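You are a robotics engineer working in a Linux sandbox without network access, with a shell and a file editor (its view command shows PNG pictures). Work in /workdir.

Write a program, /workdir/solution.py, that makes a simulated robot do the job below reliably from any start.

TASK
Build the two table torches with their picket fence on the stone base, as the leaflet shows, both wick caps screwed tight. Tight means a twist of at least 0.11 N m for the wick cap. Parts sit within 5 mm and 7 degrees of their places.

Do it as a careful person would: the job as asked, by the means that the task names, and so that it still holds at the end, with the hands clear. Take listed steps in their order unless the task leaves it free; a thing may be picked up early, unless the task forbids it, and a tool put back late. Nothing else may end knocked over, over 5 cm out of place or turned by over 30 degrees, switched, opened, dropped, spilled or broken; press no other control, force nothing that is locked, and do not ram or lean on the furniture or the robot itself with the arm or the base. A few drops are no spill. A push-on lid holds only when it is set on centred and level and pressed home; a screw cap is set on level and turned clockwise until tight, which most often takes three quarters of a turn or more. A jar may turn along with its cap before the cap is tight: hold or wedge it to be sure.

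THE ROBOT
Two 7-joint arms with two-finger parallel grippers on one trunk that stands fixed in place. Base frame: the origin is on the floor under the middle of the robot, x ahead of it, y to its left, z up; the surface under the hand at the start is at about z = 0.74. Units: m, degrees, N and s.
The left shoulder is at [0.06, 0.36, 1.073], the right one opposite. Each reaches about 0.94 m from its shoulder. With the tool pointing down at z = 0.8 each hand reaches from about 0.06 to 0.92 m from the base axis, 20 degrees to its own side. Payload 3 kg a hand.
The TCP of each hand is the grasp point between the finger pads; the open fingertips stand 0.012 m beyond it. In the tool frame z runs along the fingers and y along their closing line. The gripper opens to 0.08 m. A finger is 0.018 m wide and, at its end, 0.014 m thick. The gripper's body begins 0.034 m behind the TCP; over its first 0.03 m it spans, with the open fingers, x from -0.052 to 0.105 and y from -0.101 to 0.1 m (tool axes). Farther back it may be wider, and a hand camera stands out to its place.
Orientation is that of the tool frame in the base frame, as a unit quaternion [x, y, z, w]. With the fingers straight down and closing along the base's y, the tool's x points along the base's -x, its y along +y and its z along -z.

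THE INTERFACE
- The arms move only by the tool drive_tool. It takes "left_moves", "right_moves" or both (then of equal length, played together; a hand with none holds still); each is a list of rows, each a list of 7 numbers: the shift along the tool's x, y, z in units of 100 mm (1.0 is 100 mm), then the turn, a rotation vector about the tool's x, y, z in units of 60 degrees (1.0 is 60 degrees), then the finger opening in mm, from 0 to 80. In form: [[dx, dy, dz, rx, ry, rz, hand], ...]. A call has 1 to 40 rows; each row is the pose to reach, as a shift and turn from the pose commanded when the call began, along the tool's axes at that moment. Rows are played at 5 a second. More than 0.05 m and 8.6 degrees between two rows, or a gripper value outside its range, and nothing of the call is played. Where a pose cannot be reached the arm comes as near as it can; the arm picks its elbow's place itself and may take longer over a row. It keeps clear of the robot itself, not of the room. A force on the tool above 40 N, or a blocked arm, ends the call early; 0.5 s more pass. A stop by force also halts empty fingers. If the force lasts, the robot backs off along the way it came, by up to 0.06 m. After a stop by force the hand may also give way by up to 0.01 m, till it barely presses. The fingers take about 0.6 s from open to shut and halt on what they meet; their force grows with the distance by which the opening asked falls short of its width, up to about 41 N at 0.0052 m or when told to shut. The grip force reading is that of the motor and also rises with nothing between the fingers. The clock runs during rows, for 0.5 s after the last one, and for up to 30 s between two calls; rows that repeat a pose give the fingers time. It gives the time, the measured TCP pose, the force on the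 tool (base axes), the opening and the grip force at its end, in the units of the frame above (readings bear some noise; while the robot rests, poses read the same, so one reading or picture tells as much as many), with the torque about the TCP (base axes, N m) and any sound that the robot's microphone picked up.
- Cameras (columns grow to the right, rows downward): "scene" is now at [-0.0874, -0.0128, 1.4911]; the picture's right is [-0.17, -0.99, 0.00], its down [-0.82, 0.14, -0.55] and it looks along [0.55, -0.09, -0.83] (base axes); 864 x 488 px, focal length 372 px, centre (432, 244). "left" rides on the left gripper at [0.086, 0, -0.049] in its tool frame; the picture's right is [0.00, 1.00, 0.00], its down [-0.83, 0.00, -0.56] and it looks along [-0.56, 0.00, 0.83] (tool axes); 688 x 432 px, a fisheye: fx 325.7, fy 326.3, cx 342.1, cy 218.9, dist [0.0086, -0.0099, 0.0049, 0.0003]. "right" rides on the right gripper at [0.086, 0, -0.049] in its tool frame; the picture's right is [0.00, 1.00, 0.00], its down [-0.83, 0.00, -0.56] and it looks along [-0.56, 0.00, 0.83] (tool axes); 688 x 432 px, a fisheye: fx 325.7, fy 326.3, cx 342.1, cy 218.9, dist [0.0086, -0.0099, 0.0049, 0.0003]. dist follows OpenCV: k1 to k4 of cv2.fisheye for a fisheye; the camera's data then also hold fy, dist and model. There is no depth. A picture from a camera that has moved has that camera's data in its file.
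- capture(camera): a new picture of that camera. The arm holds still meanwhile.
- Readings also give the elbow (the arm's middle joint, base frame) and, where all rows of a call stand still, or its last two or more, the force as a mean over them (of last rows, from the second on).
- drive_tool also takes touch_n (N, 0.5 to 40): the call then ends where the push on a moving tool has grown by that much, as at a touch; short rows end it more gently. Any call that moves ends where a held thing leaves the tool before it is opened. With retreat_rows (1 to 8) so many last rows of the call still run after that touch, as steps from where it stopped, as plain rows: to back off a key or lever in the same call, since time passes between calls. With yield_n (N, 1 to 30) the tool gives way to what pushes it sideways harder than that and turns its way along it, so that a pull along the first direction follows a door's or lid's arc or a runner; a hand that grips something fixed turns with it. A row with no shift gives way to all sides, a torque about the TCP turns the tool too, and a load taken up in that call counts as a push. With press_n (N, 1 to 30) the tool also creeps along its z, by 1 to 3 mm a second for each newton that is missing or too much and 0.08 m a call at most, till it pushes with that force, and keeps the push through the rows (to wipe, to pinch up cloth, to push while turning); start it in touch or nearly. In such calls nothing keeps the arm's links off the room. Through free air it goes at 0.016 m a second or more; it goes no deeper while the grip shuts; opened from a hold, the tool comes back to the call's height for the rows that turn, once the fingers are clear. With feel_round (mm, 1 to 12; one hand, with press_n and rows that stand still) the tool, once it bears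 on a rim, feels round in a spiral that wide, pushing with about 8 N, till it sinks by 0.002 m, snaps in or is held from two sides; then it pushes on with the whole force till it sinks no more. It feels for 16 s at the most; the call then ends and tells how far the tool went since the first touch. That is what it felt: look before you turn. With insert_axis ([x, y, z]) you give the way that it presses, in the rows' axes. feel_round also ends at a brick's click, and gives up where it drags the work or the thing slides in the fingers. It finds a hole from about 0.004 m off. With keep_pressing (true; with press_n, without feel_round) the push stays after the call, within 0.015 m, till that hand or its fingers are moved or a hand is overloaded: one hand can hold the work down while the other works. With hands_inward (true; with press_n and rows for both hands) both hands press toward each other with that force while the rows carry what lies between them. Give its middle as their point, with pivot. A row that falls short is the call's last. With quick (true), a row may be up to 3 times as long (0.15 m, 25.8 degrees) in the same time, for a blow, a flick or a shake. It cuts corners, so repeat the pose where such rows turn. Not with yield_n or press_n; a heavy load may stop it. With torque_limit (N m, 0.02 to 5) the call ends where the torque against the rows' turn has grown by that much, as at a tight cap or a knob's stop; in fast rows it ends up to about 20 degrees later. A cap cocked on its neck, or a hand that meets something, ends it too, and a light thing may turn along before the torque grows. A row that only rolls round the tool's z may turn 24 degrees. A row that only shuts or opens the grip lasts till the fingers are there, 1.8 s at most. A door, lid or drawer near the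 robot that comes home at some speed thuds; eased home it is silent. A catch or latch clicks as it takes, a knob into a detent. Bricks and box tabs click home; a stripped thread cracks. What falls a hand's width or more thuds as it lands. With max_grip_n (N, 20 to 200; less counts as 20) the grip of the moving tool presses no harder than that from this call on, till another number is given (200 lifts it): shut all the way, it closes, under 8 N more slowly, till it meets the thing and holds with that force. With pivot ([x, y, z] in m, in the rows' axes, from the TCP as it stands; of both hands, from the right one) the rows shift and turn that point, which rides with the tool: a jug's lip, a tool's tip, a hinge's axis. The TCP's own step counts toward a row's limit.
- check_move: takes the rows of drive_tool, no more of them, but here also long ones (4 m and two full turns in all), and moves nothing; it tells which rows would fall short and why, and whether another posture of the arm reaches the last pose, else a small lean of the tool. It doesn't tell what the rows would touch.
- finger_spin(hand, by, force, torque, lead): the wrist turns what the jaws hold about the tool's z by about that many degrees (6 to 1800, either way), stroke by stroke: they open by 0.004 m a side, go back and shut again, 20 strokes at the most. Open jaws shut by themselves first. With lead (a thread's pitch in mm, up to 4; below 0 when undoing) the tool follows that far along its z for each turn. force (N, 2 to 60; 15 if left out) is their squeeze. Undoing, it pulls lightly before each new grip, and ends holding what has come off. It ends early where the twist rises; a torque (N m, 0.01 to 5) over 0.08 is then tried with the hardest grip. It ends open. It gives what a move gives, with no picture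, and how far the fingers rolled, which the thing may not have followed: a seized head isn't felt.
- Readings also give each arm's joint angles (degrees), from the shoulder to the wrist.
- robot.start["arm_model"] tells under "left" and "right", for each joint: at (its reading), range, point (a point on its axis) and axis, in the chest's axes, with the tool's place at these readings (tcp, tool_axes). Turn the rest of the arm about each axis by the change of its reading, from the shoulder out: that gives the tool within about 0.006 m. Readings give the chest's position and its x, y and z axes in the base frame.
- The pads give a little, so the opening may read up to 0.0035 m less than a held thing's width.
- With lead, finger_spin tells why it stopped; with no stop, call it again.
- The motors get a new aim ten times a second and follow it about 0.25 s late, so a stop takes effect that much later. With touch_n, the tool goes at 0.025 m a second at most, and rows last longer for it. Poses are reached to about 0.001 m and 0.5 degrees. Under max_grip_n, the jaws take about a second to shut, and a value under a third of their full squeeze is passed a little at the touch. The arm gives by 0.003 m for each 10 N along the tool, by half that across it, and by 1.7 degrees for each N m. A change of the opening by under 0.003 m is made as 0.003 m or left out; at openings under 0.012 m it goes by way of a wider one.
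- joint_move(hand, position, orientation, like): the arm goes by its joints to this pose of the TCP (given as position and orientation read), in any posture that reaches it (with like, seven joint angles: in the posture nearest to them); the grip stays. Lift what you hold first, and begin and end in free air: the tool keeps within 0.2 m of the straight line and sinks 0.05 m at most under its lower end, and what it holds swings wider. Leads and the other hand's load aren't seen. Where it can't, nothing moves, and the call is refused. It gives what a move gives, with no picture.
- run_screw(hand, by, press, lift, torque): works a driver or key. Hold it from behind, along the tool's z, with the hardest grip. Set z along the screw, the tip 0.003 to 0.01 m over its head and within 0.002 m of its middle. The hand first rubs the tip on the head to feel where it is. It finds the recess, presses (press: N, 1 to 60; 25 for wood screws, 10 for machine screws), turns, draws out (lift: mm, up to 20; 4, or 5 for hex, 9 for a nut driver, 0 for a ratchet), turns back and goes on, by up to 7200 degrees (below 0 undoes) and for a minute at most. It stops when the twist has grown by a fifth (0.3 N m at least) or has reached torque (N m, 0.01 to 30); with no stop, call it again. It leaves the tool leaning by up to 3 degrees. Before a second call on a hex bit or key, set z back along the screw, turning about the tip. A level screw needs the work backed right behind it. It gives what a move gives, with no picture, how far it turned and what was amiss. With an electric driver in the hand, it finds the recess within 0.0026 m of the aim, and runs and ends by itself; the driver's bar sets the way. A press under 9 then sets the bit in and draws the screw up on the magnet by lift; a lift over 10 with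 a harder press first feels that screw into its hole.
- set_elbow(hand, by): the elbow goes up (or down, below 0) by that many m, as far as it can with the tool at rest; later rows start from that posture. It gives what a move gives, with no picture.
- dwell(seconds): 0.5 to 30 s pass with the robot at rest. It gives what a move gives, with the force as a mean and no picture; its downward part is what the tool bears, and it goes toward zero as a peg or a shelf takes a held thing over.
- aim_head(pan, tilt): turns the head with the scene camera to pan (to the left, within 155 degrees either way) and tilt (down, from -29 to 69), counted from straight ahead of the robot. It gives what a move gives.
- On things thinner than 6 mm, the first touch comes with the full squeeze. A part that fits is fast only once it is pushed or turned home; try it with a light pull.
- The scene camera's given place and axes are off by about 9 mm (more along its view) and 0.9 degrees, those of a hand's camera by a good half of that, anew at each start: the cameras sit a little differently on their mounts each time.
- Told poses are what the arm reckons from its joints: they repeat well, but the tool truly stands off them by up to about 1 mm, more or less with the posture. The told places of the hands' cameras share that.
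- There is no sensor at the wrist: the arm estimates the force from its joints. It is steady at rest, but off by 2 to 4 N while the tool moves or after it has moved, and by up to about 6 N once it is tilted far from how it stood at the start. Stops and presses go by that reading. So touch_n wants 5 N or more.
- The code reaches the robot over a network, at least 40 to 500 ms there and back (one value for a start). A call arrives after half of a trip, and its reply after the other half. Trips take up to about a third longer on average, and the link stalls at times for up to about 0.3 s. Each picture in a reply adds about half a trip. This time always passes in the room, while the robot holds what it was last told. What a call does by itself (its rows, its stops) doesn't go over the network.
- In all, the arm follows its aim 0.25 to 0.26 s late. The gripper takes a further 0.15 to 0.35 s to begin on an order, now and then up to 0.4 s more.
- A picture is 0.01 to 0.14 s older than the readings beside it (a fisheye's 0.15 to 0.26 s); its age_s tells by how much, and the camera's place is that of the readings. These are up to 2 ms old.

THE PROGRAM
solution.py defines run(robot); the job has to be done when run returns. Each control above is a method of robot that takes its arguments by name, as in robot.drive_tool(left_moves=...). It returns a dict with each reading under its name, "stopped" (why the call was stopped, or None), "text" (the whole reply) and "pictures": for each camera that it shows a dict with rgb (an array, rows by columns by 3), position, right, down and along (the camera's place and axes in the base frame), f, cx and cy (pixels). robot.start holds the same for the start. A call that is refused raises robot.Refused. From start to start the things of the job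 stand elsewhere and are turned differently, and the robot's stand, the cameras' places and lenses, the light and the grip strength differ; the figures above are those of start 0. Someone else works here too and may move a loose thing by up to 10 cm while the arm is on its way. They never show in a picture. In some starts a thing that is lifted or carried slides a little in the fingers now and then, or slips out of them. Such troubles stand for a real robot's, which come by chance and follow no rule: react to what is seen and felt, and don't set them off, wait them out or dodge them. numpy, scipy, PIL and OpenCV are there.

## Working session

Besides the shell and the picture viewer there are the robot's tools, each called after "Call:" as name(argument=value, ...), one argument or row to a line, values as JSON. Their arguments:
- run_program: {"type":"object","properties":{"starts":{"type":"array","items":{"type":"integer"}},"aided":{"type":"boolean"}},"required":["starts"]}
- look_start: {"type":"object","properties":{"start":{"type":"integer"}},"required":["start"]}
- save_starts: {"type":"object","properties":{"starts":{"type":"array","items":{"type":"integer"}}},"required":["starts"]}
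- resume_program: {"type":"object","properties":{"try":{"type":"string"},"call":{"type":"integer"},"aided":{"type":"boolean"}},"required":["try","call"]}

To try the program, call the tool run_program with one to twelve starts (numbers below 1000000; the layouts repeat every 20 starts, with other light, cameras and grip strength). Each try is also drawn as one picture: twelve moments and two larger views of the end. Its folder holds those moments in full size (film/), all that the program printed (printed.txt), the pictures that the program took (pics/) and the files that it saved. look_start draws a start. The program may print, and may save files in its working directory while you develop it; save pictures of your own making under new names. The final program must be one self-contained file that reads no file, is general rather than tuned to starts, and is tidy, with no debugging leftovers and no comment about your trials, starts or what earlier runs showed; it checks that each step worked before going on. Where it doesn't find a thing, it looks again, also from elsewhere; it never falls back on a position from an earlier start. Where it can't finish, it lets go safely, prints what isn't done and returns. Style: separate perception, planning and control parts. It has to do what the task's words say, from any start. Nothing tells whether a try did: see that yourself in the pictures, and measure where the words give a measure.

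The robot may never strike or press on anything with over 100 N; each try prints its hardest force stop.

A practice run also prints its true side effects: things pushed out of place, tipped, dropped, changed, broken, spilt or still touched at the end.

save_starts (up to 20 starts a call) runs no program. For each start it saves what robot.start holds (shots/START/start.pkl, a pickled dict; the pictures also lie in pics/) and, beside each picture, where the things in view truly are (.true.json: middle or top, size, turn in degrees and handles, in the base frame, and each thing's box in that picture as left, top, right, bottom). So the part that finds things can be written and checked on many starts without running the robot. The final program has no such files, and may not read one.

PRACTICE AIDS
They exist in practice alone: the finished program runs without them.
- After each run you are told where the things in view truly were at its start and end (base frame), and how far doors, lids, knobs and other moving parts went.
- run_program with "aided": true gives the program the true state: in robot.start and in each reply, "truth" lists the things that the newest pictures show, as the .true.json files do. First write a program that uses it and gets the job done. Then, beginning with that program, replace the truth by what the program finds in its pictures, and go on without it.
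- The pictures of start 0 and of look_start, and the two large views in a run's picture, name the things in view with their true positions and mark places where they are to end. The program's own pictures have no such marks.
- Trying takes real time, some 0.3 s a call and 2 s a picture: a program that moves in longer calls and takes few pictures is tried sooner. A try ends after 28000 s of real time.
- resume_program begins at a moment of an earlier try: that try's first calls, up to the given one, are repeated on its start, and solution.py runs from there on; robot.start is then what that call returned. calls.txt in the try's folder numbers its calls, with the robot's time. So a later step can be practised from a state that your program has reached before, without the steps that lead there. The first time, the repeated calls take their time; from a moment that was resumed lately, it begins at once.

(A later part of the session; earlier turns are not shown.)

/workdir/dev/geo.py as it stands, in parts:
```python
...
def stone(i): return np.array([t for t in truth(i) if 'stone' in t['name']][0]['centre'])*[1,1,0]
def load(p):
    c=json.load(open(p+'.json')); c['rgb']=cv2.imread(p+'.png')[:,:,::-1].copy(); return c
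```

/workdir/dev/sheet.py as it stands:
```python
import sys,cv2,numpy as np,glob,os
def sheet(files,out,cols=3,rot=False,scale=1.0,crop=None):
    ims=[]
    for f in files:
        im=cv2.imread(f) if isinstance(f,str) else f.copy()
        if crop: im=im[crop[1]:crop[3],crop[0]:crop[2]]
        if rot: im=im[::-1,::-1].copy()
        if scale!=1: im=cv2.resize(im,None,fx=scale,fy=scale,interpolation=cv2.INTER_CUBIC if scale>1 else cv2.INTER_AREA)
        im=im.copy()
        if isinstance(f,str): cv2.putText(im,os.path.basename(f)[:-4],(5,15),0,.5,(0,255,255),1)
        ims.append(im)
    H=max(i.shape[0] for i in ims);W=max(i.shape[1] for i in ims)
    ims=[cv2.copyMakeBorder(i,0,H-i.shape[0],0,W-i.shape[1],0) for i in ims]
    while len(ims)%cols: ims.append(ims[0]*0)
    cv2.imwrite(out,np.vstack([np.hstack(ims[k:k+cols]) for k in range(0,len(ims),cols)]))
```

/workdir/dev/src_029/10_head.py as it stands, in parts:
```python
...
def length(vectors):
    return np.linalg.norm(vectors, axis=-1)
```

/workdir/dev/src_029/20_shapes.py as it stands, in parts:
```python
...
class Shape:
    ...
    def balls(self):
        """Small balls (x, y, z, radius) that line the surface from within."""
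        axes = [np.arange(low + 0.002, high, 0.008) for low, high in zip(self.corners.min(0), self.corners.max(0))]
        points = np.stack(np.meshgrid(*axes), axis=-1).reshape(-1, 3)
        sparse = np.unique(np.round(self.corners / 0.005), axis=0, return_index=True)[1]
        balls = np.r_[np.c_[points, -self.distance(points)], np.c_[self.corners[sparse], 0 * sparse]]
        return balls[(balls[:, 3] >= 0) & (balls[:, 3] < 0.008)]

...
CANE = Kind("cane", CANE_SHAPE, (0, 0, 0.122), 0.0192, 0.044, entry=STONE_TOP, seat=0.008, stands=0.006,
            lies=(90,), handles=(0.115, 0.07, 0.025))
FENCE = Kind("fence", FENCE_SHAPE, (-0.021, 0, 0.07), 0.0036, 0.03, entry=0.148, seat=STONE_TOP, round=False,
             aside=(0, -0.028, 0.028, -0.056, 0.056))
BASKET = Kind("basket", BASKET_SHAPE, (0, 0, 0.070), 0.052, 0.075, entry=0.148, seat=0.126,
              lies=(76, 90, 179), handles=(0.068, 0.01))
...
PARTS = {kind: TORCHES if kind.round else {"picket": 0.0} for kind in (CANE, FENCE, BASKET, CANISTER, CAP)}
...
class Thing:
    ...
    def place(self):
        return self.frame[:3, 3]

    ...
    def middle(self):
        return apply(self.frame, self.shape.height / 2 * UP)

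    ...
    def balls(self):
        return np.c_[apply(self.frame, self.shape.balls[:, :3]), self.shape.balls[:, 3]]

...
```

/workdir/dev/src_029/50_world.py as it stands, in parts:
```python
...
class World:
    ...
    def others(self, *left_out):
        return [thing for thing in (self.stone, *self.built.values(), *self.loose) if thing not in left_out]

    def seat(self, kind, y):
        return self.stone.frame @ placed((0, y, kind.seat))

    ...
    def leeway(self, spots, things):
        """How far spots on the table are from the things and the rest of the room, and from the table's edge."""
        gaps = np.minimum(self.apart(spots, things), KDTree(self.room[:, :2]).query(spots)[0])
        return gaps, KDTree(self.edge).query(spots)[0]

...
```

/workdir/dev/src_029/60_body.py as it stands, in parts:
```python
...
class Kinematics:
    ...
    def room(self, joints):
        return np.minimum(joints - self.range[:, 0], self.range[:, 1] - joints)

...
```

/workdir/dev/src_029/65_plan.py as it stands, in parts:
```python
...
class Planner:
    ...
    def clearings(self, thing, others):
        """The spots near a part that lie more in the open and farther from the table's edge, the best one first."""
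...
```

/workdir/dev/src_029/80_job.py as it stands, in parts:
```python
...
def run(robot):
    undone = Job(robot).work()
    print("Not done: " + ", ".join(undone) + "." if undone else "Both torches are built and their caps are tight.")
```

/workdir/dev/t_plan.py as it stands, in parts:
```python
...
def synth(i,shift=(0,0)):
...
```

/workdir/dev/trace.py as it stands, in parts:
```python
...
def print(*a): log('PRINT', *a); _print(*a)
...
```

```bash
cd /workdir; ls runs | tail -15; cat dev/lg.sh; cat dev/trace.py; sed -n 1,200p dev/fake.py
```

```text
028_start615
028_start618
028_start619
029_start700
029_start702
029_start704
029_start705
029_start706
029_start708
029_start710
029_start711
029_start716
029_start717
029_start718
029_start719
#!/bin/bash
# lg.sh run [pattern]
grep -E "${2:-PRINT|REFUSED|Traceback|Error|# insert|END|leant}" /workdir/runs/$1/log.txt | sed 's/stopped in row \([0-9]*\) ([a-z]* hand):/stop\1/; s/the force on the tool changed by as much as was asked/touch/; s/  */ /g' | cut -c1-${3:-170}


# ---- development trace
import time as _time, traceback as _tb, json as _json
np.set_printoptions(precision=1, suppress=True, linewidth=200)
_LOG = open('log.txt', 'w'); _S = dict(clock=0, truth=[], n=0)
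def log(*a): _print('[%d %.0f]' % (_S['n'], _S['clock']), *a, file=_LOG, flush=True)
_print = print
def print(*a): log('PRINT', *a); _print(*a)
class _Spy:
    def __init__(s, r): s.r = r; s.start = r.start; s.Refused = r.Refused
    def __getattr__(s, name):
        def f(**k):
            _S['n'] += 1
            try: r = getattr(s.r, name)(**k)
            except s.r.Refused as e: log('REFUSED', name, e); raise
            _S['clock'] = r.get('clock', _S['clock'])
            if r.get('truth'): _S['truth'] = r['truth']['things'] if isinstance(r['truth'], dict) else r['truth']
            if name == 'capture': log('  capture', k['camera'])
            return r
        return f
_call = Arm.call
def _c(s, control, **k):
    out = _call(s, control, **k); r = s.reading; h = s.hand; st = s.stance
    extra = [l.split('; the comm')[0] for l in r['text'].split('\n') if not l.startswith(('left_', 'right_', 'left j', 'right j', 'chest', 'head', 'clock', 'pictures', 'hardest', 'stops so', 'truth'))]
    log('  %s %s%s p=%s yaw %.1f pit %.1f w=%.1f F=%s j=%s' % (h[0], control[:5], ' T' * ('touch_n' in k), st.place * 1000, st.yaw, st.pitch, s.width * 1000, r[h + '_wrist_force'] + ([r[q + '_wrist_torque'][2] for q in SIDES] if abs(st.place[2] - SCREW_Z) < .003 else []), s.joints.round().astype(int).tolist()), *extra)
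    return out
Arm.call = _c
def _err(shape, frame):
    name = [k.name for k in (STONE, *PARTS) if k.shape is shape]; name = (name + ['fingers'])[0]
    c = apply(frame, (-0.002 * (name == 'fence'), 0, shape.height / 2))
    T = [t for t in _S['truth'] if t['name'].split()[-1] == name]
    if not T: return ''
    t = min(T, key=lambda t: length(np.array(t['centre']) - c))
    return 'ERR %s tilt %s' % ((c - t['centre']) * 1000, t.get('tilt'))
_fit = fit_outline
def fit_outline(shape, frame, views, slack, hiders=(), in_hand=False, **k):
    f = _fit(shape, frame, views, slack, hiders, in_hand, **k)
    name = ([q.name for q in (STONE, *PARTS) if q.shape is shape] + ['fingers'])[0]; f.mount = views[0].mount if k else np.zeros(6)
    W = views[-1].tool @ f.frame if in_hand else f.frame
    d = f.frame @ np.linalg.inv(frame) if in_hand else np.linalg.inv(frame) @ f.frame
    log('    fit', name, 'HELD' * in_hand, 'n%d sup %.2f at' % (len(views), f.support), W[:3, 3] * 1000, 'lean %.1f yaw %.1f' % (lean_of(W), yaw_of(W)), 'by', d[:3, 3] * 1000, Rotation.from_matrix(d[:3, :3]).as_rotvec(degrees=True), _err(shape, W), *([f.mount[:3] * 1000, np.degrees(f.mount[3:]).round(2).tolist()] if k else []))
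    _FITS.append(dict(n=_S['n'], name=name, frame=W.tolist(), held=bool(in_hand), views=len(views), support=float(f.support), mount=f.mount.tolist()))
    return f
_FITS = []
def _wrap(cls, name, tell):
    g = getattr(cls, name)
    def f(s, *a, **k):
        t = _time.process_time(); out = g(s, *a, **k); log('#', name, tell(s, out, *a), 'cpu %.1f' % (_time.process_time() - t)); return out
    setattr(cls, name, f)
def _tell(p, w): g = p and p.grasp; return p and '%s %s at %s l%.0f y%d p%d sk%d o%.0f -> %s l%.0f y%d p%d z%.3f cost %.2f via %d%d' % (g.hand[0], g.thing.kind.name, ((g.thing.middle - w.stone.place)[:2] * 100).round(), lean_of(g.thing.frame), g.stance.yaw, g.stance.pitch, g.skew, g.opening * 1000, ((p.goal.middle - w.stone.place)[:2] * 100).round(), lean_of(p.goal.frame), p.release.yaw, p.release.pitch, p.release.place[2], p.cost, len(g.approach.stances) > 1, len(p.carry) > 1)
_wrap(Planner, 'ready', lambda s, p, th, *a: (th.kind.name, _tell(p, s.world)))
_wrap(Job, 'way_to_seat', lambda s, p, *a: _tell(p, s.world))
_wrap(Planner, 'shove', lambda s, p, th, *a: (th.kind.name, p and (p[0].hand, p[0].stance.place * 1000, p[0].stance.yaw, p[0].stance.pitch, p[1] * 1000, p[0].tightness)))
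_wrap(Planner, 'careful_carry', lambda s, p, *a: ' '.join('%.0f,%.0f,%.0f' % tuple((q.place - s.world.stone.place) * 100) for q in p))
_wrap(Planner, 'way_home', lambda s, p, *a: (len(p[0]), len(p[1])))
_wrap(Planner, 'screwing', lambda s, p, *a: p and (p.holder, p.ready.yaw))
_wrap(World, 'find_parts', lambda s, o, *a: ['%s%s %.0f,%.0f' % (t.kind.name, ' lean %.0f hd %.0f z %.0f' % (lean_of(t.frame), t.heading, t.lowest * 1000) if t.fallen or t.lowest > .01 else '', *((t.middle - s.stone.place)[:2] * 100)) for t in s.loose])
_wrap(World, 'map_room', lambda s, o, *a: (len(s.room), [k.name for k in s.bystanders], (np.array(s.sides) - s.middle[1]) * 1000, np.save('room%d.npy' % _S['n'], s.room.astype(np.float32))))
_wrap(Job, 'insert', lambda s, o, *a: (s.load.thing.kind.name, 'foot-seat %.1f' % (1000 * (s.load.foot - s.load.thing.kind.seat))))
_run = run
def run(robot):
    try: _run(_Spy(robot))
    except Exception: log(_tb.format_exc()); raise
    finally: _json.dump(_FITS, open('fits.json', 'w')); log('END cpu %.0f' % _time.process_time())
# fake.py pdrop layouts... : the whole job on a kinematic stand-in with perfect sight (smoke test)
import sys; P=float(sys.argv[1]); sys.argv[1]=str(int(P*100))
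from t_reach import *
import lib; lib.ATTEMPTS=4
class Fake:
    class Refused(Exception): pass
    def __init__(s,i,path=None):
        s.start=start(i); s.w,_=synth(i); r=real_room(i) if path is None else np.load(path).astype(float); s.room=s.w.room if r is None else r; s.things=[s.w.stone]+s.w.loose
        s.K={h:Kinematics(s.start,h) for h in SIDES}; s.q={h:np.array(s.start[h+'_joint angles'],float) for h in SIDES}; s.width=dict(left=.08,right=.08); s.held={}; s.n=0; s.spins=0; s.fuse=None; s.worst=1
    def tool(s,h): return s.K[h].forward(s.q[h])[0]
    def read(s,stopped=None,text=''):
        s.n+=1; r=dict(stopped=stopped,text=text)
        for h in SIDES: F=s.tool(h); r.update({h+'_position':F[:3,3],h+'_orientation':Rotation.from_matrix(F[:3,:3]).as_quat().tolist(),h+'_joint angles':s.q[h].tolist(),h+'_width':s.width[h]})
        return r
    def capture(s,camera): return dict(pictures={camera:s.start['pictures'][camera]})
    def aim_head(s,**k): pass
    def set_elbow(s,**k): print('   set_elbow'); return s.read()
    def joint_move(s,hand,position,orientation,like):
        if 'withdraw' in [f.name for f in __import__('traceback').extract_stack()[-4:-3]]: print('   swing home')
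        s.q[hand]=np.array(like); return s.read()
    def finger_spin(s,hand,**k): s.spins+=1; s.width[hand]=.04; return s.read(text='twist at the wrist rose'*(s.spins%3==0))
    def settle(s,th):
        if th.lowest>.002 and not any(length(th.place-s.w.seat(th.kind,y)[:3,3])<.006 for y in PARTS[th.kind].values()) and not (th.kind is CANE and th.lowest<.008):
            if not 60<lean_of(th.frame)<170: th.frame=th.upright().frame
        elif th.kind is CANE and lean_of(th.frame)>170: th.frame=th.upright().frame
    def drop(s,h):
        th,_=s.held.pop(h); k=th.kind; lean=0 if not k.lies or rng.random()<.4 else rng.choice(k.lies); c=s.w.stone.place; O=[o for o in s.things if o is not th]
        for n in range(999):
            t=Thing(k,tipped(lean)).set_on(th.middle[:2]+rng.normal(size=2)*(.03+n*.0005),rng.uniform(-180,180) if k.round else yaw_of(th.frame)); t.frame[2,3]+=STONE_TOP*s.w.on_stone(t); B=t.balls()
            if (not s.w.on_stone(t) or np.abs((t.middle-c)[:2]/[.05,.115]).max()<1) and min(o.shape.distance(apply(np.linalg.inv(o.frame),B[:,:3]+[0,0,.001])).min() for o in O)>0 and cdist(B[:,:2],s.room[s.room[:,2]<.8,:2]).min()>.003 and t.middle[0]>c[0]-.18: break
        th.frame=t.frame; print('   DROP',k.name,'l%d'%lean,(th.middle-c)*100)
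    def drive_tool(s,left_moves=None,right_moves=None,touch_n=None,max_grip_n=None):
        h='left' if left_moves else 'right'; rows=np.array(left_moves or right_moves); F0=last=s.tool(h); assert len(rows)<=40 and (rows[:,6]>=0).all() and (rows[:,6]<=80).all()
        for r in rows:
            F=F0@nudge(np.r_[r[:3]/10,r[3:6]*np.pi/3]); d=np.linalg.inv(last)@F; last=F
            assert length(d[:3,3])<.05 and Rotation.from_matrix(d[:3,:3]).magnitude()<np.radians(8.6)
            q=s.K[h].follow(s.q[h],[F])
            if q is None: print('   IK FAIL',h,(F[:3,3]-s.w.stone.place)*100,s.q[h]); continue
            s.q[h]=q[0]; T=s.tool(h); o=r[6]/1000
            if s.job.planner and s.job.world.room is not None:
                ob=Obstacles(np.concatenate([np.c_[s.room[:,:3],s.room[:,3]]]+[t.balls() for t in s.things if t is not s.held.get(h,[0])[0] and length(t.middle-T[:3,3])<.35]),s.w.sides)
                g=min(ob.from_hand(T,hand_boxes()),ob.from_arm(s.K[h].body(q[0])[1]))
                if g<=0.0005 and s.worst>0.0005: print('   HIT',h,'%.0f'%(g*1000),(T[:3,3]-s.w.stone.place)*100,'pitch %.0f'%Stance.of(T,0).pitch,[f.name for f in __import__('traceback').extract_stack()[-7:-2]])
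                s.worst=g
            if abs(o-SHUT)<1e-6 and h not in s.held:
                mv=(F@np.linalg.inv(d))[:3,3]; mv=(F[:3,3]-mv)*[1,1,0]
                for t in s.things[1:]:
                    n=0
                    while length(mv)>1e-4 and n<8 and Obstacles(t.balls(),s.w.sides).from_hand(T,hand_boxes(SHUT)[4:8])<=0: t.frame=placed(mv/length(mv)*.001)@t.frame; n+=1
            if h in s.held:
                th,g=s.held[h]; th.frame=T@g
                if o>s.width[h]: del s.held[h]; s.settle(th)
            if h not in s.held:
                near=[t for t in s.things[1:] if length(t.grips()-T[:3,3]).min()<.012 and o<t.kind.width]
                s.width[h]=near[0].kind.width if near else o
                if near and s.job.screwing and near[0].kind is CAP and T[2,3]>GAUGE_Z-.003: s.width[h]=o
                elif near and not s.job.screwing: s.held[h]=near[0],near[0].gripped(T); s.fuse=rng.integers(8,35) if rng.random()<P else None
            elif s.fuse is not None:
                s.fuse-=1
                if s.fuse<0: s.fuse=None; s.drop(h); s.width[h]=o; return s.read('the held thing left the tool')
        return s.read()
def rate(w,th,views,slacks):
    t=min((t for t in R.things if t.kind is th.kind),key=lambda t:length(t.middle-th.middle))
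    if length(t.middle-th.middle)>.02 or t in [h[0] for h in R.held.values()]: return 0
    w.shift(th,t.frame.copy()); return .9
def spot(w,v): w.stone=w.stone or Thing(STONE,R.w.stone.frame.copy()); return True
def parts(w,v): w.loose=[Thing(t.kind,t.frame.copy()) for t in R.things[1:] if all(b.kind is not t.kind or length(b.middle-t.middle)>.02 for b in w.built.values())]
def room(w,*a): w.room,w.table,w.sides,w.edge=R.room,R.w.table,R.w.sides,R.w.edge
def held(l,v): l.grip=R.held[l.arm.hand][1]; return True
World.rate,World.spot_stone,World.find_parts,World.map_room,World.calibrate,Load.measure=rate,spot,parts,room,lambda *a:np.zeros(6),held
_t=Job.tighten
def tighten(j,y):
    j.screwing=True
    try: _t(j,y)
    finally: j.screwing=False
Job.tighten=tighten; Job.screwing=False

_p=Job.pick; TELE=float(os.environ.get('TELE',0))
def pick(j,plan):
    th=min((t for t in R.things if t.kind is plan.grasp.thing.kind),key=lambda t:length(t.middle-plan.grasp.thing.middle)); c=R.w.stone.place
    if plan.goal.lowest<.005: print('   ready',th.kind.name,(th.middle-c)[:2]*100,'l%.0f ->'%lean_of(th.frame),(plan.goal.middle-c)[:2]*100,'l%.0f cost %.1f'%(lean_of(plan.goal.frame),plan.cost))
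    elif plan.cost>5: print('   dear',th.kind.name,(th.middle-c)[:2]*100,'cost %.1f'%plan.cost)
    if th.kind is not CANE and th.lowest<.002 and rng.random()<TELE:
        for n in range(200):
            a=rng.uniform(0,7); t=Thing(th.kind,placed([*(rng.uniform(.05,.1)*np.array([np.cos(a),np.sin(a)])),0])@th.frame); B=t.balls()
            if R.w.apart(B,[o for o in R.things if o is not th]).min()>.02 and cdist(B[:,:2],R.room[R.room[:,2]<.8,:2]).min()>.02 and B[:,0].min()>c[0]-.19 and abs(t.middle[1]-c[1])<.48: th.frame=t.frame; print('   TELE',th.kind.name,(th.middle-c)[:2]*100); break
    return _p(j,plan)
Job.pick=pick
if os.environ.get('WAY'):
    _cc=Planner.careful_carry
    def cc(p,plan,*a):
        t0=time.process_time(); W=_cc(p,plan,*a); print('   way',plan.grasp.thing.kind.name,' '.join('%.0f,%.0f,%.0f'%tuple((q.place-p.world.stone.place)*100) for q in W),'%.1fs'%(time.process_time()-t0)); return W
    Planner.careful_carry=cc
_sh=Job.shove
def shove(j,th):
    t=min((t for t in R.things if t.kind is th.kind),key=lambda t:length(t.middle-th.middle)); a=t.middle.copy(); t0=time.time(); r=_sh(j,th); print('   SHOVE',th.kind.name,r,(a-R.w.stone.place)[:2]*100,(t.middle-a)[:2]*100,'%.0fs'%(time.time()-t0)); R.block.discard(t) if r else 0; return r
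Job.shove=shove; BLOCK=float(os.environ.get('BLOCK',0)); _g=Planner.grasps
def grasps(p,th,*a): return [] if any(length(t.middle-th.middle)<.002 for t in R.block) else _g(p,th,*a)
Planner.grasps=grasps; _dr=Fake.drop
def drop(s,h):
    th=s.held[h][0]; _dr(s,h)
    if rng.random()<BLOCK and not s.w.on_stone(th): s.block.add(th)
Fake.drop=drop
for a in sys.argv[2:]:
    path=None; rng=np.random.default_rng(__import__('zlib').crc32((a+os.environ.get('SEED','')).encode()))
    if 'start' in a: i=int(a.split('start')[1])%20; path=sorted(glob.glob('/workdir/runs/'+a+'/room*.npy'),key=lambda p:int(p.split('room')[1][:-4]))[0]
    else: i=int(a)
    R=Fake(i,path); R.block=set(); R.job=Job(R); t0=time.time(); print('layout',a); left=R.job.work(); print('  ->',left[:1] or 'DONE',R.n,'calls %.0fs'%(time.time()-t0),flush=True)
```

```bash
cd /workdir; for r in 029_start706 029_start718 029_start710 029_start704 029_start700; do echo == $r; dev/lg.sh $r '# way_to_seat|# careful|# find_parts|PRINT' 260; done; cat dev/t_reach.py | head -60
```

```text
== 029_start706
[29 40] # find_parts ['cane 0,24', 'cane 1,18', 'fence -12,-5', 'basket -5,39', 'basket -13,20', 'canister -5,-25', 'canister -16,-28', 'cap 3,-27', 'cap -9,-34'] cpu 6.6
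[29 40] # way_to_seat l cane at [ 1. 18.] l0 y-60 p0 sk0 o44 -> [-0. 7.] l0 y0 p0 z0.870 cost 0.64 via 00 cpu 3.0
[34 72] # careful_carry 1,18,19 -0,7,19 cpu 0.1
[50 99] # way_to_seat l cane at [ 0. 25.] l0 y0 p0 sk0 o44 -> [ 0. -7.] l0 y0 p0 z0.870 cost 0.36 via 00 cpu 0.6
[55 108] # careful_carry 0,25,29 0,-7,29 cpu 0.2
[70 138] # way_to_seat l fence at [-12. -5.] l0 y-84 p0 sk0 o30 -> [0. 0.] l0 y-90 p0 z0.846 cost 2.59 via 00 cpu 0.2
[75 148] # careful_carry -14,-5,24 -2,0,24 cpu 0.1
[90 179] # way_to_seat l basket at [-13. 20.] l0 y0 p0 sk0 o75 -> [0. 7.] l0 y0 p0 z0.936 cost 0.39 via 00 cpu 2.6
[95 191] # careful_carry -13,20,24 0,7,24 cpu 0.0
[97 196] PRINT Trying to fit the left basket: stop13 the held thing left the tool; the commanded pose is now the measured one.
[123 232] # find_parts ['basket -5,39', 'canister -16,-28', 'canister -5,-25', 'cap 3,-26', 'cap -9,-34'] cpu 28.7
[143 292] # find_parts ['basket -5,39', 'canister -16,-28', 'canister -5,-25', 'cap 3,-26', 'cap -9,-34'] cpu 32.9
[143 292] # way_to_seat l basket at [-5. 39.] l0 y0 p0 sk0 o75 -> [0. 7.] l0 y0 p0 z0.936 cost 0.34 via 00 cpu 0.3
[148 331] # careful_carry -5,39,24 0,7,24 cpu 0.0
[163 359] PRINT Trying to fit the right basket: no basket is to be seen.
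[187 391] # find_parts ['canister -16,-28', 'canister -5,-25', 'cap 3,-27', 'cap -9,-34'] cpu 40.6
[207 452] # find_parts ['canister -16,-28', 'canister -5,-25', 'cap 3,-27', 'cap -9,-34'] cpu 62.0
[207 452] PRINT Trying to fit the right basket: no basket is to be seen.
[230 514] # find_parts ['canister -16,-28', 'canister -5,-25', 'cap 3,-27', 'cap -9,-34'] cpu 41.1
[250 575] # find_parts ['canister -16,-28', 'canister -5,-25', 'cap 3,-27', 'cap -9,-34'] cpu 67.3
[250 575] PRINT Trying to fit the right basket: no basket is to be seen.
[273 637] # find_parts ['canister -16,-28', 'canister -5,-25', 'cap 3,-27', 'cap -9,-34'] cpu 40.0
[293 698] # find_parts ['canister -16,-28', 'canister -5,-25', 'cap 3,-27', 'cap -9,-34'] cpu 59.4
[293 698] PRINT Trying to fit the right basket: no basket is to be seen.
[316 760] # find_parts ['canister -16,-28', 'canister -5,-25', 'cap 3,-27', 'cap -9,-34'] cpu 40.4
[336 821] # find_parts ['canister -16,-28', 'canister -5,-25', 'cap 3,-27', 'cap -9,-34'] cpu 63.1
[336 821] PRINT Trying to fit the right basket: no basket is to be seen.
[360 883] # find_parts ['canister -16,-28', 'canister -5,-25', 'cap 3,-27', 'cap -9,-34'] cpu 41.6
[380 944] # find_parts ['canister -16,-28', 'canister -5,-25', 'cap 3,-27', 'cap -9,-34'] cpu 65.4
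[380 944] PRINT Trying to fit the right basket: no basket is to be seen.
[404 1007] # find_parts ['canister -16,-28', 'canister -5,-25', 'cap 3,-27', 'cap -9,-34'] cpu 42.7
[424 1068] # find_parts ['canister -16,-28', 'canister -5,-25', 'cap 3,-27', 'cap -9,-34'] cpu 47.0
[424 1068] PRINT Trying to fit the right basket: no basket is to be seen.
[448 1131] # find_parts ['canister -16,-28', 'canister -5,-25', 'cap 3,-27', 'cap -9,-34'] cpu 47.0
[468 1192] # find_parts ['canister -16,-28', 'canister -5,-25', 'cap 3,-27', 'cap -9,-34'] cpu 72.8
[468 1192] PRINT Trying to fit the right basket: no basket is to be seen.
[468 1192] PRINT Not done: fit the right basket, fit the left canister, fit the right canister, fit the left cap, tighten the left cap, fit the right cap, tighten the right cap.
== 029_start718
[29 38] # find_parts ['cane 3,23', 'cane 1,29', 'fence -11,1', 'basket -13,22', 'canister -2,-25', 'canister -15,-23', 'cap -3,-18', 'cap -11,-16', 'basket -12,32'] cpu 25.3
[29 38] # way_to_seat l cane at [ 3. 23.] l0 y-30 p0 sk0 o44 -> [-0. 7.] l0 y0 p0 z0.870 cost 1.01 via 00 cpu 1.7
[34 78] # careful_carry 3,23,19 -0,7,19 cpu 0.0
[50 104] # way_to_seat l cane at [ 1. 29.] l0 y0 p24 sk0 o44 -> [ 0. -7.] l0 y0 p24 z0.870 cost 1.60 via 00 cpu 0.3
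[55 113] # careful_carry -1,29,29 0,-7,29 cpu 0.2
[71 143] # way_to_seat l fence at [-11. 1.] l0 y-98 p0 sk0 o30 -> [0. 0.] l0 y-89 p0 z0.846 cost 2.46 via 00 cpu 0.2
[76 154] # careful_carry -13,2,24 -2,-0,24 cpu 0.2
[91 184] # way_to_seat l basket at [-13. 22.] l0 y45 p0 sk0 o75 -> [0. 7.] l0 y0 p0 z0.936 cost 0.53 via 00 cpu 2.4
[96 196] # careful_carry -13,22,24 0,7,24 cpu 0.2
[98 200] PRINT Trying to fit the left basket: stop10 the held thing left the tool; the commanded pose is now the measured one.
[125 238] # find_parts ['basket -12,32', 'canister -2,-25', 'canister -15,-24', 'cap -3,-18', 'cap -11,-16', 'basket lean 76 hd -136 z 1 -9,29'] cpu 17.7
[125 238] # way_to_seat l basket at [-12. 32.] l0 y-15 p0 sk0 o75 -> [-0. 7.] l0 y0 p0 z0.936 cost 0.44 via 00 cpu 0.4
[130 275] # careful_carry -12,32,24 -0,7,24 cpu 0.5
[152 318] # careful_carry -7,30,9 -9,40,9 cpu 0.0
[162 342] # way_to_seat l basket at [-9. 40.] l0 y0 p24 sk0 o75 -> [ 0. -7.] l0 y15 p24 z0.936 cost 1.62 via 00 cpu 3.0
[167 351] # careful_carry -11,40,12 -5,41,12 -5,41,31 -7,-7,31 0,-7,31 cpu 0.2
[182 383] # way_to_seat r canister at [-15. -23.] l0 y0 p12 sk0 o64 -> [-0. 7.] l0 y0 p12 z0.966 cost 0.97 via 00 cpu 1.7
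[187 393] # careful_carry -15,-23,10 -5,-34,10 -5,-34,30 -7,7,30 -0,7,30 cpu 0.1
[202 424] # way_to_seat r canister at [ -2. -25.] l0 y-30 p0 sk0 o64 -> [ 0. -7.] l0 y0 p0 z0.966 cost 0.51 via 00 cpu 0.4
[207 433] # careful_carry -2,-25,10 0,-34,10 0,-34,30 -7,-7,30 0,-7,30 cpu 0.1
[223 463] # way_to_seat r cap at [ -3. -18.] l0 y75 p12 sk0 o54 -> [-0. 7.] l0 y0 p12 z0.992 cost 2.05 via 00 cpu 1.8
[228 476] # careful_carry -3,-18,6 0,-23,6 0,-23,28 -7,7,28 -0,7,28 cpu 0.0
[290 655] # way_to_seat r cap at [-11. -16.] l0 y0 p0 sk0 o54 -> [ 0. -7.] l0 y0 p0 z0.992 cost 0.47 via 00 cpu 0.4
[295 666] # careful_carry -11,-16,6 -1,-25,6 -1,-25,28 -7,-7,28 0,-7,28 cpu 0.0
[298 672] PRINT Trying to fit the right cap: stop10 the held thing left the tool; the commanded pose is now the measured one.
[325 709] # find_parts ['cap lean 123 hd -71 z 0 4,-25'] cpu 13.9
[330 748] # careful_carry 5,-26,4 5,-27,4 cpu 0.0
[339 766] # way_to_seat r cap at [ 4. -26.] l123 y154 p-45 sk0 o46 -> [ 0. -7.] l0 y-15 p78 z0.983 cost 3.25 via 00 cpu 1.2
[345 781] # careful_carry 1,-25,28 0,-7,28 cpu 0.1
[403 997] PRINT Both torches are built and their caps are tight.
== 029_start710
[28 39] # find_parts ['cane -6,26', 'fence -13,2', 'basket -15,21', 'basket -1,18', 'canister -1,-40', 'canister 7,-20', 'cap -3,-17', 'cap -7,-32', 'cane -6,33'] cpu 16.8
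[28 39] # way_to_seat l cane at [-6. 26.] l0 y-45 p0 sk0 o44 -> [-0. 7.] l0 y0 p0 z0.870 cost 0.52 via 00 cpu 3.9
[33 78] # careful_carry -6,26,23 -0,7,23 cpu 0.2
[49 105] # way_to_seat l cane at [-6. 33.] l0 y0 p0 sk0 o44 -> [ 0. -7.] l0 y0 p0 z0.870 cost 0.35 via 00 cpu 0.9
[54 115] # careful_carry -6,33,29 0,-7,29 cpu 0.3
[68 143] # way_to_seat r fence at [-13. 2.] l0 y96 p0 sk0 o30 -> [0. 0.] l0 y90 p0 z0.846 cost 2.61 via 00 cpu 0.2
[73 154] # careful_carry -15,2,24 -2,-0,24 cpu 0.1
[88 185] # way_to_seat l basket at [-1. 18.] l0 y-45 p0 sk0 o75 -> [0. 7.] l0 y0 p0 z0.936 cost 0.56 via 00 cpu 5.0
[93 200] # careful_carry -1,18,24 0,7,24 cpu 0.0
[108 225] # way_to_seat l basket at [-15. 21.] l0 y120 p0 sk0 o75 -> [ 0. -7.] l0 y30 p0 z0.936 cost 1.11 via 10 cpu 1.6
[113 240] # careful_carry -15,21,25 -7,-7,25 0,-7,25 cpu 0.2
[129 270] # way_to_seat r canister at [ -1. -40.] l0 y165 p0 sk0 o64 -> [-0. 7.] l0 y45 p0 z0.966 cost 1.11 via 00 cpu 4.4
[135 287] # careful_carry -1,-40,30 -7,7,30 -0,7,30 cpu 0.1
[151 319] # way_to_seat r canister at [ 7. -20.] l0 y0 p0 sk0 o64 -> [-0. -7.] l0 y0 p0 z0.966 cost 0.44 via 00 cpu 0.9
[156 329] # careful_carry 7,-20,30 -7,-7,30 -0,-7,30 cpu 0.1
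[171 358] # way_to_seat r cap at [ -3. -17.] l0 y60 p0 sk0 o54 -> [-0. 7.] l0 y0 p0 z0.992 cost 1.16 via 00 cpu 3.1
[176 372] # careful_carry -3,-17,28 -7,7,28 -0,7,28 cpu 0.0
[233 576] # way_to_seat r cap at [ -7. -32.] l0 y0 p0 sk0 o54 -> [-0. -7.] l0 y0 p0 z0.992 cost 0.40 via 00 cpu 0.7
[238 587] # careful_carry -7,-32,6 -1,-26,6 -1,-26,28 -7,-7,28 -0,-7,28 cpu 0.0
[299 762] PRINT Both torches are built and their caps are tight.
== 029_start704
[29 50] # find_parts ['cane -1,23', 'cane -1,17', 'fence -13,-13', 'basket -5,36', 'basket -10,17', 'canister 17,7', 'canister 7,-25', 'cap -11,-34', 'cap -13,-28'] cpu 6.0
[34 91] # careful_carry 17,7,8 10,6,8 cpu 0.0
[42 111] # way_to_seat l cane at [-1. 17.] l0 y-75 p0 sk0 o44 -> [-0. 7.] l0 y0 p0 z0.870 cost 0.66 via 00 cpu 3.1
[47 126] # careful_carry -1,17,20 -0,7,20 cpu 0.1
[63 158] # way_to_seat l cane at [-1. 24.] l0 y0 p0 sk0 o44 -> [ 0. -7.] l0 y0 p0 z0.870 cost 0.35 via 00 cpu 0.7
[68 169] # careful_carry -1,24,29 0,-7,29 cpu 0.1
[83 203] # way_to_seat r fence at [-13. -13.] l0 y-80 p0 sk0 o30 -> [0. 0.] l0 y90 p0 z0.846 cost 5.61 via 00 cpu 0.3
[88 215] # careful_carry -11,-12,25 -2,-0,25 cpu 0.4
[105 257] # way_to_seat l basket at [-10. 17.] l0 y0 p0 sk0 o75 -> [0. 7.] l0 y0 p0 z0.936 cost 0.38 via 00 cpu 2.8
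[110 271] # careful_carry -10,17,25 0,7,25 cpu 0.1
[125 302] # way_to_seat l basket at [-5. 36.] l0 y0 p0 sk0 o75 -> [ 0. -7.] l0 y0 p0 z0.936 cost 0.46 via 00 cpu 0.4
[130 313] # careful_carry -5,36,31 -7,-7,31 0,-7,31 cpu 0.1
[145 348] # way_to_seat l canister at [10. 6.] l0 y30 p-12 sk0 o64 -> [-0. 7.] l0 y0 p-12 z0.965 cost 2.41 via 00 cpu 4.7
[150 364] # careful_carry 10,6,30 -7,7,30 -0,7,30 cpu 0.1
[165 396] # way_to_seat r canister at [ 7. -25.] l0 y0 p0 sk0 o64 -> [ 0. -7.] l0 y0 p0 z0.966 cost 0.38 via 00 cpu 0.5
[170 407] # careful_carry 7,-25,30 -7,-7,30 0,-7,30 cpu 0.1
[185 441] # way_to_seat r cap at [-11. -34.] l0 y60 p0 sk0 o54 -> [0. 7.] l0 y0 p0 z0.991 cost 0.65 via 00 cpu 2.6
[190 456] # careful_carry -11,-34,6 0,-29,6 0,-29,28 -7,7,28 0,7,28 cpu 0.0
[247 685] # way_to_seat r cap at [-13. -28.] l0 y0 p0 sk0 o54 -> [-0. -7.] l0 y0 p0 z0.991 cost 0.50 via 00 cpu 0.5
[252 697] # careful_carry -13,-28,6 -6,-29,6 -6,-29,28 -7,-7,28 -0,-7,28 cpu 0.1
[313 894] PRINT Both torches are built and their caps are tight.
== 029_start700
[29 49] # find_parts ['cane -5,24', 'cane -5,31', 'fence -13,9', 'basket -13,30', 'basket 9,24', 'canister 10,-22', 'canister -7,-27', 'cap 4,-37', 'cap -9,-39'] cpu 7.3
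[29 49] # way_to_seat l cane at [-5. 24.] l0 y-60 p0 sk0 o44 -> [-0. 7.] l0 y0 p0 z0.870 cost 0.64 via 00 cpu 4.6
[34 86] # careful_carry -5,24,20 -0,7,20 cpu 0.2
[49 116] # way_to_seat l cane at [-5. 31.] l0 y0 p0 sk0 o44 -> [ 0. -7.] l0 y0 p0 z0.870 cost 0.35 via 00 cpu 0.9
[54 127] # careful_carry -5,31,29 0,-7,29 cpu 0.3
[56 132] PRINT Trying to fit the right cane: stop6 the held thing left the tool; the commanded pose is now the measured one.
[83 178] # find_parts ['cane -5,31', 'fence -13,9', 'basket -13,30', 'basket 9,24', 'canister 10,-22', 'canister -7,-27', 'cap 4,-37', 'cap -9,-39'] cpu 6.9
[83 178] # way_to_seat l cane at [-5. 31.] l0 y0 p0 sk0 o44 -> [-0. -7.] l0 y0 p0 z0.870 cost 0.35 via 00 cpu 0.8
[88 203] # careful_carry -5,31,29 -0,-7,29 cpu 0.3
[103 237] # way_to_seat l fence at [-13. 9.] l0 y-75 p0 sk0 o30 -> [0. 0.] l0 y-89 p0 z0.846 cost 2.60 via 00 cpu 0.1
[108 249] # careful_carry -15,8,24 -2,-0,24 cpu 0.2
[123 285] # way_to_seat l basket at [ 9. 24.] l0 y45 p24 sk0 o75 -> [-0. 7.] l0 y0 p24 z0.936 cost 1.76 via 00 cpu 10.3
[128 307] # careful_carry 7,22,24 -0,7,24 cpu 0.0
[143 338] # way_to_seat l basket at [-13. 30.] l0 y0 p-24 sk0 o75 -> [ 0. -7.] l0 y-15 p-24 z0.936 cost 1.63 via 00 cpu 2.0
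[148 350] # careful_carry -10,30,24 -7,-7,24 0,-7,24 cpu 0.3
[164 387] # way_to_seat r canister at [ 10. -22.] l0 y0 p0 sk0 o64 -> [-0. 7.] l0 y0 p0 z0.965 cost 0.37 via 00 cpu 4.2
[169 402] # careful_carry 10,-22,30 -7,7,30 -0,7,30 cpu 0.1
[185 438] # way_to_seat r canister at [ -7. -27.] l0 y-120 p0 sk0 o64 -> [-0. -7.] l0 y0 p0 z0.965 cost 1.01 via 10 cpu 1.4
[190 453] # careful_carry -7,-27,10 1,-23,10 1,-23,30 -7,-7,30 -0,-7,30 cpu 0.1
[206 488] # way_to_seat r cap at [ 4. -37.] l0 y0 p0 sk0 o54 -> [-0. 7.] l0 y0 p0 z0.991 cost 0.43 via 00 cpu 2.2
[210 500] PRINT Trying to fit the left cap: the cap is no longer where it was.
[236 546] # find_parts ['cap 11,-40', 'cap -9,-39'] cpu 1.3
[236 546] # way_to_seat r cap at [ 11. -40.] l0 y30 p0 sk0 o54 -> [-0. 7.] l0 y15 p0 z0.991 cost 1.44 via 10 cpu 2.4
[241 567] # careful_carry 11,-40,6 1,-26,6 1,-26,28 -7,7,28 -0,7,28 cpu 0.0
[298 791] # way_to_seat r cap at [ -9. -39.] l0 y0 p-12 sk0 o54 -> [ 0. -7.] l0 y0 p-12 z0.991 cost 1.64 via 00 cpu 0.7
[303 803] # careful_carry -9,-39,6 1,-26,6 1,-26,28 -7,-7,28 0,-7,28 cpu 0.0
[364 999] PRINT Both torches are built and their caps are tight.
# t_reach.py seed layouts : share of dropped parts for which no grasp can be approached
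from t_plan import *
import lib, collections
rng=np.random.default_rng(int(sys.argv[1])); np.set_printoptions(precision=0)
def real_room(i):
    if os.path.exists('/workdir/dev/maps/%d.npy'%i): return np.load('/workdir/dev/maps/%d.npy'%i)
    for r in sorted(glob.glob('/workdir/runs/02[0-9]*'),reverse=True):
        R=sorted(glob.glob(r+'/room*.npy'),key=lambda p:int(p.split('room')[1][:-4]))
        if int(r.split('start')[1])%20==i and R: return np.load(R[0]).astype(float)
def dropped(w,k):
    c=w.stone.place; two=[t for t in w.loose if t.kind is k]; rng.shuffle(two); old=two[0]; order=list(PARTS); j=order.index(k); second=rng.random()<.5
    y=-HOLE_Y if second else HOLE_Y
    built=[w.stone]+[Thing(q,w.seat(q,a)) for q in order[:j] for a in PARTS[q].values()]+[Thing(k,w.seat(k,HOLE_Y))]*second
    loose=[t for t in w.loose if order.index(t.kind)>j]+[two[1]]*(not second)
    u=np.clip(rng.uniform(-.6,1.2),0,1); lean=0 if rng.random()<.5 else rng.choice(k.lies)
    for n in range(300):
        at=old.place[:2]+u*(w.seat(k,y)[:2,3]-old.place[:2])+rng.normal(size=2)*((.045 if lean else .02)+n*.0005)
        th=Thing(k,tipped(lean)).set_on(at,rng.uniform(-180,180))
        if w.on_stone(th):
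            if np.abs((th.middle-c)[:2]/[.05,.115]).max()>1: continue
            th.frame[2,3]+=STONE_TOP+.001
        B=th.balls()
        if min(o.shape.distance(apply(np.linalg.inv(o.frame),B[:,:3])).min() for o in built+loose)>.0 and cdist(B[:,:2],w.room[w.room[:,2]<.8,:2]).min()>.003 and th.middle[0]>c[0]-.18: break
    return th,built,loose,y
def ok(pl,th,others):
    ob={h:pl.obstacles(h,others) for h in SIDES}
    return any(pl.approach(g,ob[g.hand]).cost<np.inf for g in pl.grasps(th,others))
if __name__=='__main__':
  N=collections.Counter()
  for i in map(int,sys.argv[2:]):
    w,pl=synth(i); c=w.stone.place; true=w.room; room=real_room(i)
    if room is None: continue
    for k in (CANE,BASKET,BASKET,CANISTER,CANISTER,CAP,CAP)*2:
        w.room=room; th,built,loose,y=dropped(w,k); N['all']+=1
        if ok(pl,th,built): continue
        N['none']+=1; P=lib.PITCHES; lib.PITCHES=MORE_PITCHES; a=ok(pl,th,built); w.room=true; b=ok(pl,th,built); lib.PITCHES=P; N['pitch']+=a; N['true']+=b
        print(i,c[0].round(2),k.name,'l%.0f h%.0f z%.0f'%(lean_of(th.frame),th.heading,th.lowest*1000),(th.middle-c)[:2]*100,'pitch'*a,'true'*b,flush=True)
  print(N)
```

```bash
cd /workdir/dev; cat lib.py; cat t_plan.py | head -50; cat > t_clear.py <<'EOF'
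# t_clear.py run... : clearings for the basket nearest to the edge
import sys; runs=sys.argv[1:]; sys.argv[1:]=['0']
from t_reach import *
for a in runs:
    i=int(a.split('start')[1])%20; w,pl=synth(i); c=w.stone.place
    w.room=np.load(sorted(glob.glob('/workdir/runs/'+a+'/room*.npy'),key=lambda p:int(p.split('room')[1][:-4]))[0]).astype(float)
    for k in (CANE,FENCE):
        for y in PARTS[k].values(): w.built[k,y]=Thing(k,w.seat(k,y))
    w.loose=[t for t in w.loose if t.kind not in (CANE,FENCE)]
    th=min((t for t in w.loose if t.kind is BASKET),key=lambda t:t.place[0]); O=w.others(th)
    print(a,(th.place-c)*100, [ (t.kind.name,((t.place-c)*100)[:2]) for t in w.loose])
    g,e=w.leeway(th.middle[None,:2],O); print(' own gap %.3f inland %.3f'%(g[0],e[0]))
    S=pl.clearings(th,O); g,e=w.leeway(S,O) if len(S) else ([],[])
    for s,gg,ee in zip(S[:12],g,e): print('   ',(s-c[:2])*100,'%.3f %.3f'%(gg,ee))
    R=w.room[(w.room[:,2]<.86)&(length(w.room[:,:2]-th.place[:2])<.25)]
    img=np.full((600,600,3),255,np.uint8); P=lambda p:(int(300-(p[1]-th.place[1])*1200),int(400-(p[0]-th.place[0])*1200))
    for b in R[np.argsort(R[:,2])]: cv2.circle(img,P(b),3,(0,0,int(255*min(1,(b[2]-.74)/.1))),-1)
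    for t in O+[th]:
        for b in t.balls(): cv2.circle(img,P(b),2,(255,0,0) if t is not th else (0,160,0),-1)
    for b in w.edge: cv2.circle(img,P(b),1,(0,0,0),-1)
    for b in S: cv2.circle(img,P(b),4,(0,200,200),-1)
    cv2.imwrite('/workdir/view/c_%s.png'%a[-3:],img)
EOF
python3 t_clear.py 029_start706 029_start718 029_start710 029_start704; cd ../view; python3 -c "
import cv2,numpy as np
I=[cv2.imread('c_%d.png'%n) for n in (706,718,710,704)]
cv2.imwrite('a.png',np.vstack([np.hstack(I[:2]),np.hstack(I[2:])]))"
```

```text
import glob,json,os,sys,time,pickle
for _f in sorted(glob.glob('/workdir/src/*.py')): exec(compile(open(_f).read(),_f,'exec'))
np.set_printoptions(precision=4, suppress=True, linewidth=200)
from sheet import sheet
def pic(p):
    c=json.load(open(p[:-4]+'.json')); c['rgb']=cv2.imread(p)[:,:,::-1].copy(); return c
CAM=np.eye(4); CAM[:3,:3]=np.array([[0,1,0],[-.8276,0,-.5613],[-.5613,0,.8276]]).T; CAM[:3,3]=[.086,0,-.049]
def vload(p):
    v=View(pic(p)); v.name=p
    if 'scene' not in p: v.tool=v.told@np.linalg.inv(CAM)
    return v
def draw(view,items,scale=1,crop=None,hiders=()):
    im=cv2.resize(view.rgb[:,:,::-1],None,fx=scale,fy=scale,interpolation=cv2.INTER_CUBIC); allp=[]
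    for k,(shape,frame) in enumerate(items):
        px,_,_=edge_rows(shape,frame,view,hiders,frame); px=(px+.5)*scale-.5; allp.append(px)
        for x,y in px: cv2.circle(im,(int(x*16),int(y*16)),14 if scale>1 else 8,[(255,0,255),(255,255,0),(0,0,255)][k%3],-1,cv2.LINE_AA,4)
    if crop:
        P=np.concatenate(allp)
        if len(P)==0: P=np.zeros((1,2))
        c=((P.min(0)+P.max(0))/2).astype(int); im=cv2.getRectSubPix(im,crop,(float(c[0]),float(c[1])))
    return im[::-1,::-1].copy() if view.fisheye is not None else im
def things(run): 
    T={}
    for t in json.load(open(run+'/truth.json')): T.setdefault(t['name'].split()[-1],[]).append(t)
    return T
def hand_views(run,h): return [vload(p) for p in sorted(glob.glob(f'{run}/pics/*_{h}.png')) if '/000_' not in p]
def calibrated(run):
    T=things(run); c=np.array(T['stone'][0]['centre']); F=placed([c[0],c[1],TABLE]); out={}
    for h in ('left','right'):
        V=hand_views(run,h)
        f=fit_outline(STONE.shape,F,V,(.004,.004,.0005,.05,.05,1),mount_slack=(.004,.004,.005,.4,.4,.4))
        for v in V: v.correct(f.mount)
        out[h]=V
    return T,out
def rectify(view,origin,ex,ey,xr,yr,res=0.0002,grid=0.01):
    X,Y=np.meshgrid(np.arange(xr[0],xr[1],res),np.arange(yr[1],yr[0],-res))
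    im=cv2.remap(view.rgb[:,:,::-1].copy(),view.project(origin+X[...,None]*ex+Y[...,None]*ey).astype(np.float32),None,cv2.INTER_CUBIC)
    im=(255*(im/255.)**0.7).astype(np.uint8)
    for x in np.arange(np.ceil(xr[0]/grid)*grid,xr[1],grid):
        for y in np.arange(np.ceil(yr[0]/grid)*grid,yr[1],grid):
            p=(int(round((x-xr[0])/res)),int(round((yr[1]-y)/res))); cv2.drawMarker(im,p,(0,0,255) if abs(x)<1e-6 or abs(y)<1e-6 else (255,255,0),0,5,1)
    return im
RUNS=[r for r in sorted(glob.glob('/workdir/runs/013_*')) if os.path.exists(r+'/truth.json')]
KD={k.name:k for k in (STONE,*PARTS)}; SH={n:k.shape for n,k in KD.items()}
def true_frame(name,t):
    o=np.array(t['centre']); o[2]=t['foot_top_z'][0]; F=placed(o,t['yaw']+90 if name in('fence','stone','holder') else 0)
    return F@placed([.002,0,0]) if name=='fence' else F
from lib import *
from geo import start,truth,stone
from types import SimpleNamespace as NS
LIKE=eval(os.environ.get('LIKE','(-25,-15,25,135,5,60,0)'))
def boxpts(F,sx,sy,h):
    g=np.stack(np.meshgrid(np.linspace(-sx/2,sx/2,int(sx/.01)+1),np.linspace(-sy/2,sy/2,int(sy/.01)+1),np.linspace(0,h,int(h/.01)+1)),-1).reshape(-1,3)
    g=g[(np.abs(g[:,0])>sx/2-1e-6)|(np.abs(g[:,1])>sy/2-1e-6)|(g[:,2]>h-1e-6)]; return apply(F,g)
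def synth(i,shift=(0,0)):
    T={}
    for t in truth(i): t=dict(t); t['centre']=np.array(t['centre'])+[*shift,0]; T.setdefault(t['name'].split()[-1],[]).append(t)
    c=T['stone'][0]['centre']; P=[]; T.setdefault('leaflet',[dict(centre=c+[.32,-.27,0],yaw=-90,size=[.42,.193])])
    for n,h in (('leaflet',.25),('holder',.03)):
        t=T[n][0]; P.append(boxpts(placed([*t['centre'][:2],TABLE],t['yaw']),*t['size'][:2],h))
    P.append(boxpts(placed([c[0]+.15,c[1]+.38,TABLE]),.14,.22,.02)); u=np.random.default_rng(0).normal(size=(1200,3)); P.append(u/length(u)[:,None]*[.06,.095,.07]+[c[0]+.145,c[1]+.38,.80])
    rim,d=trace(np.array([(.105,.7,0),(.116,.314,0),(.2,.2,0),(.568,-.234,0),(.9,.7,0)])+[c[0],c[1],PARASOL_RIM],.012)
    P+=[rim+r*(np.cross(UP,d)+UP) for r in (0,.02,.04,.06)]
    P=np.concatenate(P); P=P[P[:,0]<c[0]+.3]
    w=NS(room=np.c_[P,np.full(len(P),.003)],sides=(c[1]-.555,c[1]+.62),stone=Thing(STONE,true_frame('stone',T['stone'][0])))
    V=World(); V.__dict__.update(w.__dict__); w=V; w.middle=c[:2]; w.table=np.stack(np.meshgrid(np.arange(c[0]-.12,c[0]+.26,CELL),np.arange(c[1]-.475,c[1]+.54,CELL),indexing='ij'),-1).reshape(-1,2)
    w.edge=trace(np.array([(-.2,-.555,0),(.34,-.555,0),(.34,.62,0),(-.2,.62,0)])+c,.005)[0][:,:2]
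    w.loose=[Thing(k,true_frame(k.name,t)) for k in PARTS for t in T.get(k.name,[])]
    st=start(i); K={h:Kinematics(st,h) for h in SIDES}; parked={}
    for h in SIDES:
        q=np.array(LIKE,float); parked[h]=K[h].follow(q,glide(K[h].forward(q)[0],park_stance(h,c).frame))[-1]
    return w,Planner({h:NS(kinematics=K[h],park=park_stance(h,c),parked=parked[h]) for h in SIDES},w)
if __name__=='__main__':
  for i in map(int,sys.argv[1:]):
    w,pl=synth(i); built=[w.stone]; loose=list(w.loose); print('start',i,w.stone.place[:2],len(loose),pl.parked['right'].round())
    for k in PARTS:
        for th,y in zip(sorted([t for t in loose if t.kind is k],key=lambda t:-t.place[1]),(HOLE_Y,-HOLE_Y) if k.round else (0,)):
            goal=w.stone.frame@placed([0,y,k.seat]); loose.remove(th); t=time.time(); p=pl.to_seat(th,y,built+loose); g=p and p.grasp; h=0
            print('  %8s'%k.name,(th.place-w.stone.place)[:2].round(2),'NONE' if p is None else '%5s pitch %3d yaw %4d %4d cost %.2f via %d%d%d'%(g.hand,g.stance.pitch,g.stance.yaw,p.release.yaw,p.cost,len(g.approach.stances)>1,len(p.carry)>1,len(p.retreat)>1),h and round(h,3),'%.1fs'%(time.time()-t),end='')
            built.append(Thing(k,goal))
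            if k is CAP:
                t=time.time(); s=pl.screwing(goal[:3,3],built+loose); print('  screw',s and (s.holder,s.ready.yaw,s.grip.yaw),'%.1fs'%(time.time()-t),end='')
            print()
029_start706 [-13.  20.   0.] [('basket', array([-13.,  20.])), ('basket', array([-5., 39.])), ('canister', array([ -5., -25.])), ('canister', array([-16., -28.])), ('cap', array([  3., -26.])), ('cap', array([ -9., -34.]))]
 own gap 0.109 inland 0.068
    [-1. 32.] 0.045 0.190
    [ 1. 25.] 0.021 0.205
029_start718 [-13.  22.   0.] [('basket', array([-13.,  22.])), ('basket', array([-12.,  32.])), ('canister', array([ -2., -25.])), ('canister', array([-15., -24.])), ('cap', array([ -3., -18.])), ('cap', array([-11., -16.]))]
 own gap 0.072 inland 0.074
    [-8. 21.] 0.087 0.115
    [-2. 17.] 0.040 0.180
    [ 0. 35.] 0.033 0.200
    [-3. 37.] 0.062 0.170
    [-2. 16.] 0.041 0.175
    [-8. 22.] 0.077 0.120
    [-5. 18.] 0.060 0.145
    [-5. 20.] 0.054 0.150
    [-4. 21.] 0.049 0.155
    [-1. 19.] 0.025 0.185
    [-7. 24.] 0.067 0.125
    [-9. 19.] 0.078 0.110
029_start710 [-15.  21.   0.] [('basket', array([-1., 18.])), ('basket', array([-15.,  21.])), ('canister', array([ -1., -40.])), ('canister', array([  7., -20.])), ('cap', array([ -3., -17.])), ('cap', array([ -7., -32.]))]
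 own gap 0.080 inland 0.051
    [ 1. 25.] 0.028 0.205
    [ 0. 23.] 0.024 0.200
    [ 1. 13.] 0.016 0.205
    [-1. 32.] 0.023 0.190
    [-0. 22.] 0.009 0.195
    [-1. 30.] 0.018 0.185
    [-1. 20.] 0.004 0.190
    [ 0. 12.] 0.003 0.200
    [-2. 29.] 0.013 0.180
    [-3. 14.] 0.019 0.170
    [-1. 19.] 0.003 0.185
    [-4. 23.] 0.018 0.160
029_start704 [-10.  17.   0.] [('basket', array([-10.,  17.])), ('basket', array([-5., 36.])), ('canister', array([17.,  7.])), ('canister', array([  7., -24.])), ('cap', array([-11., -34.])), ('cap', array([-13., -28.]))]
 own gap 0.071 inland 0.096
    [ 0. 23.] 0.016 0.200
    [-1. 30.] 0.039 0.185
    [ 1. 13.] 0.012 0.205
```

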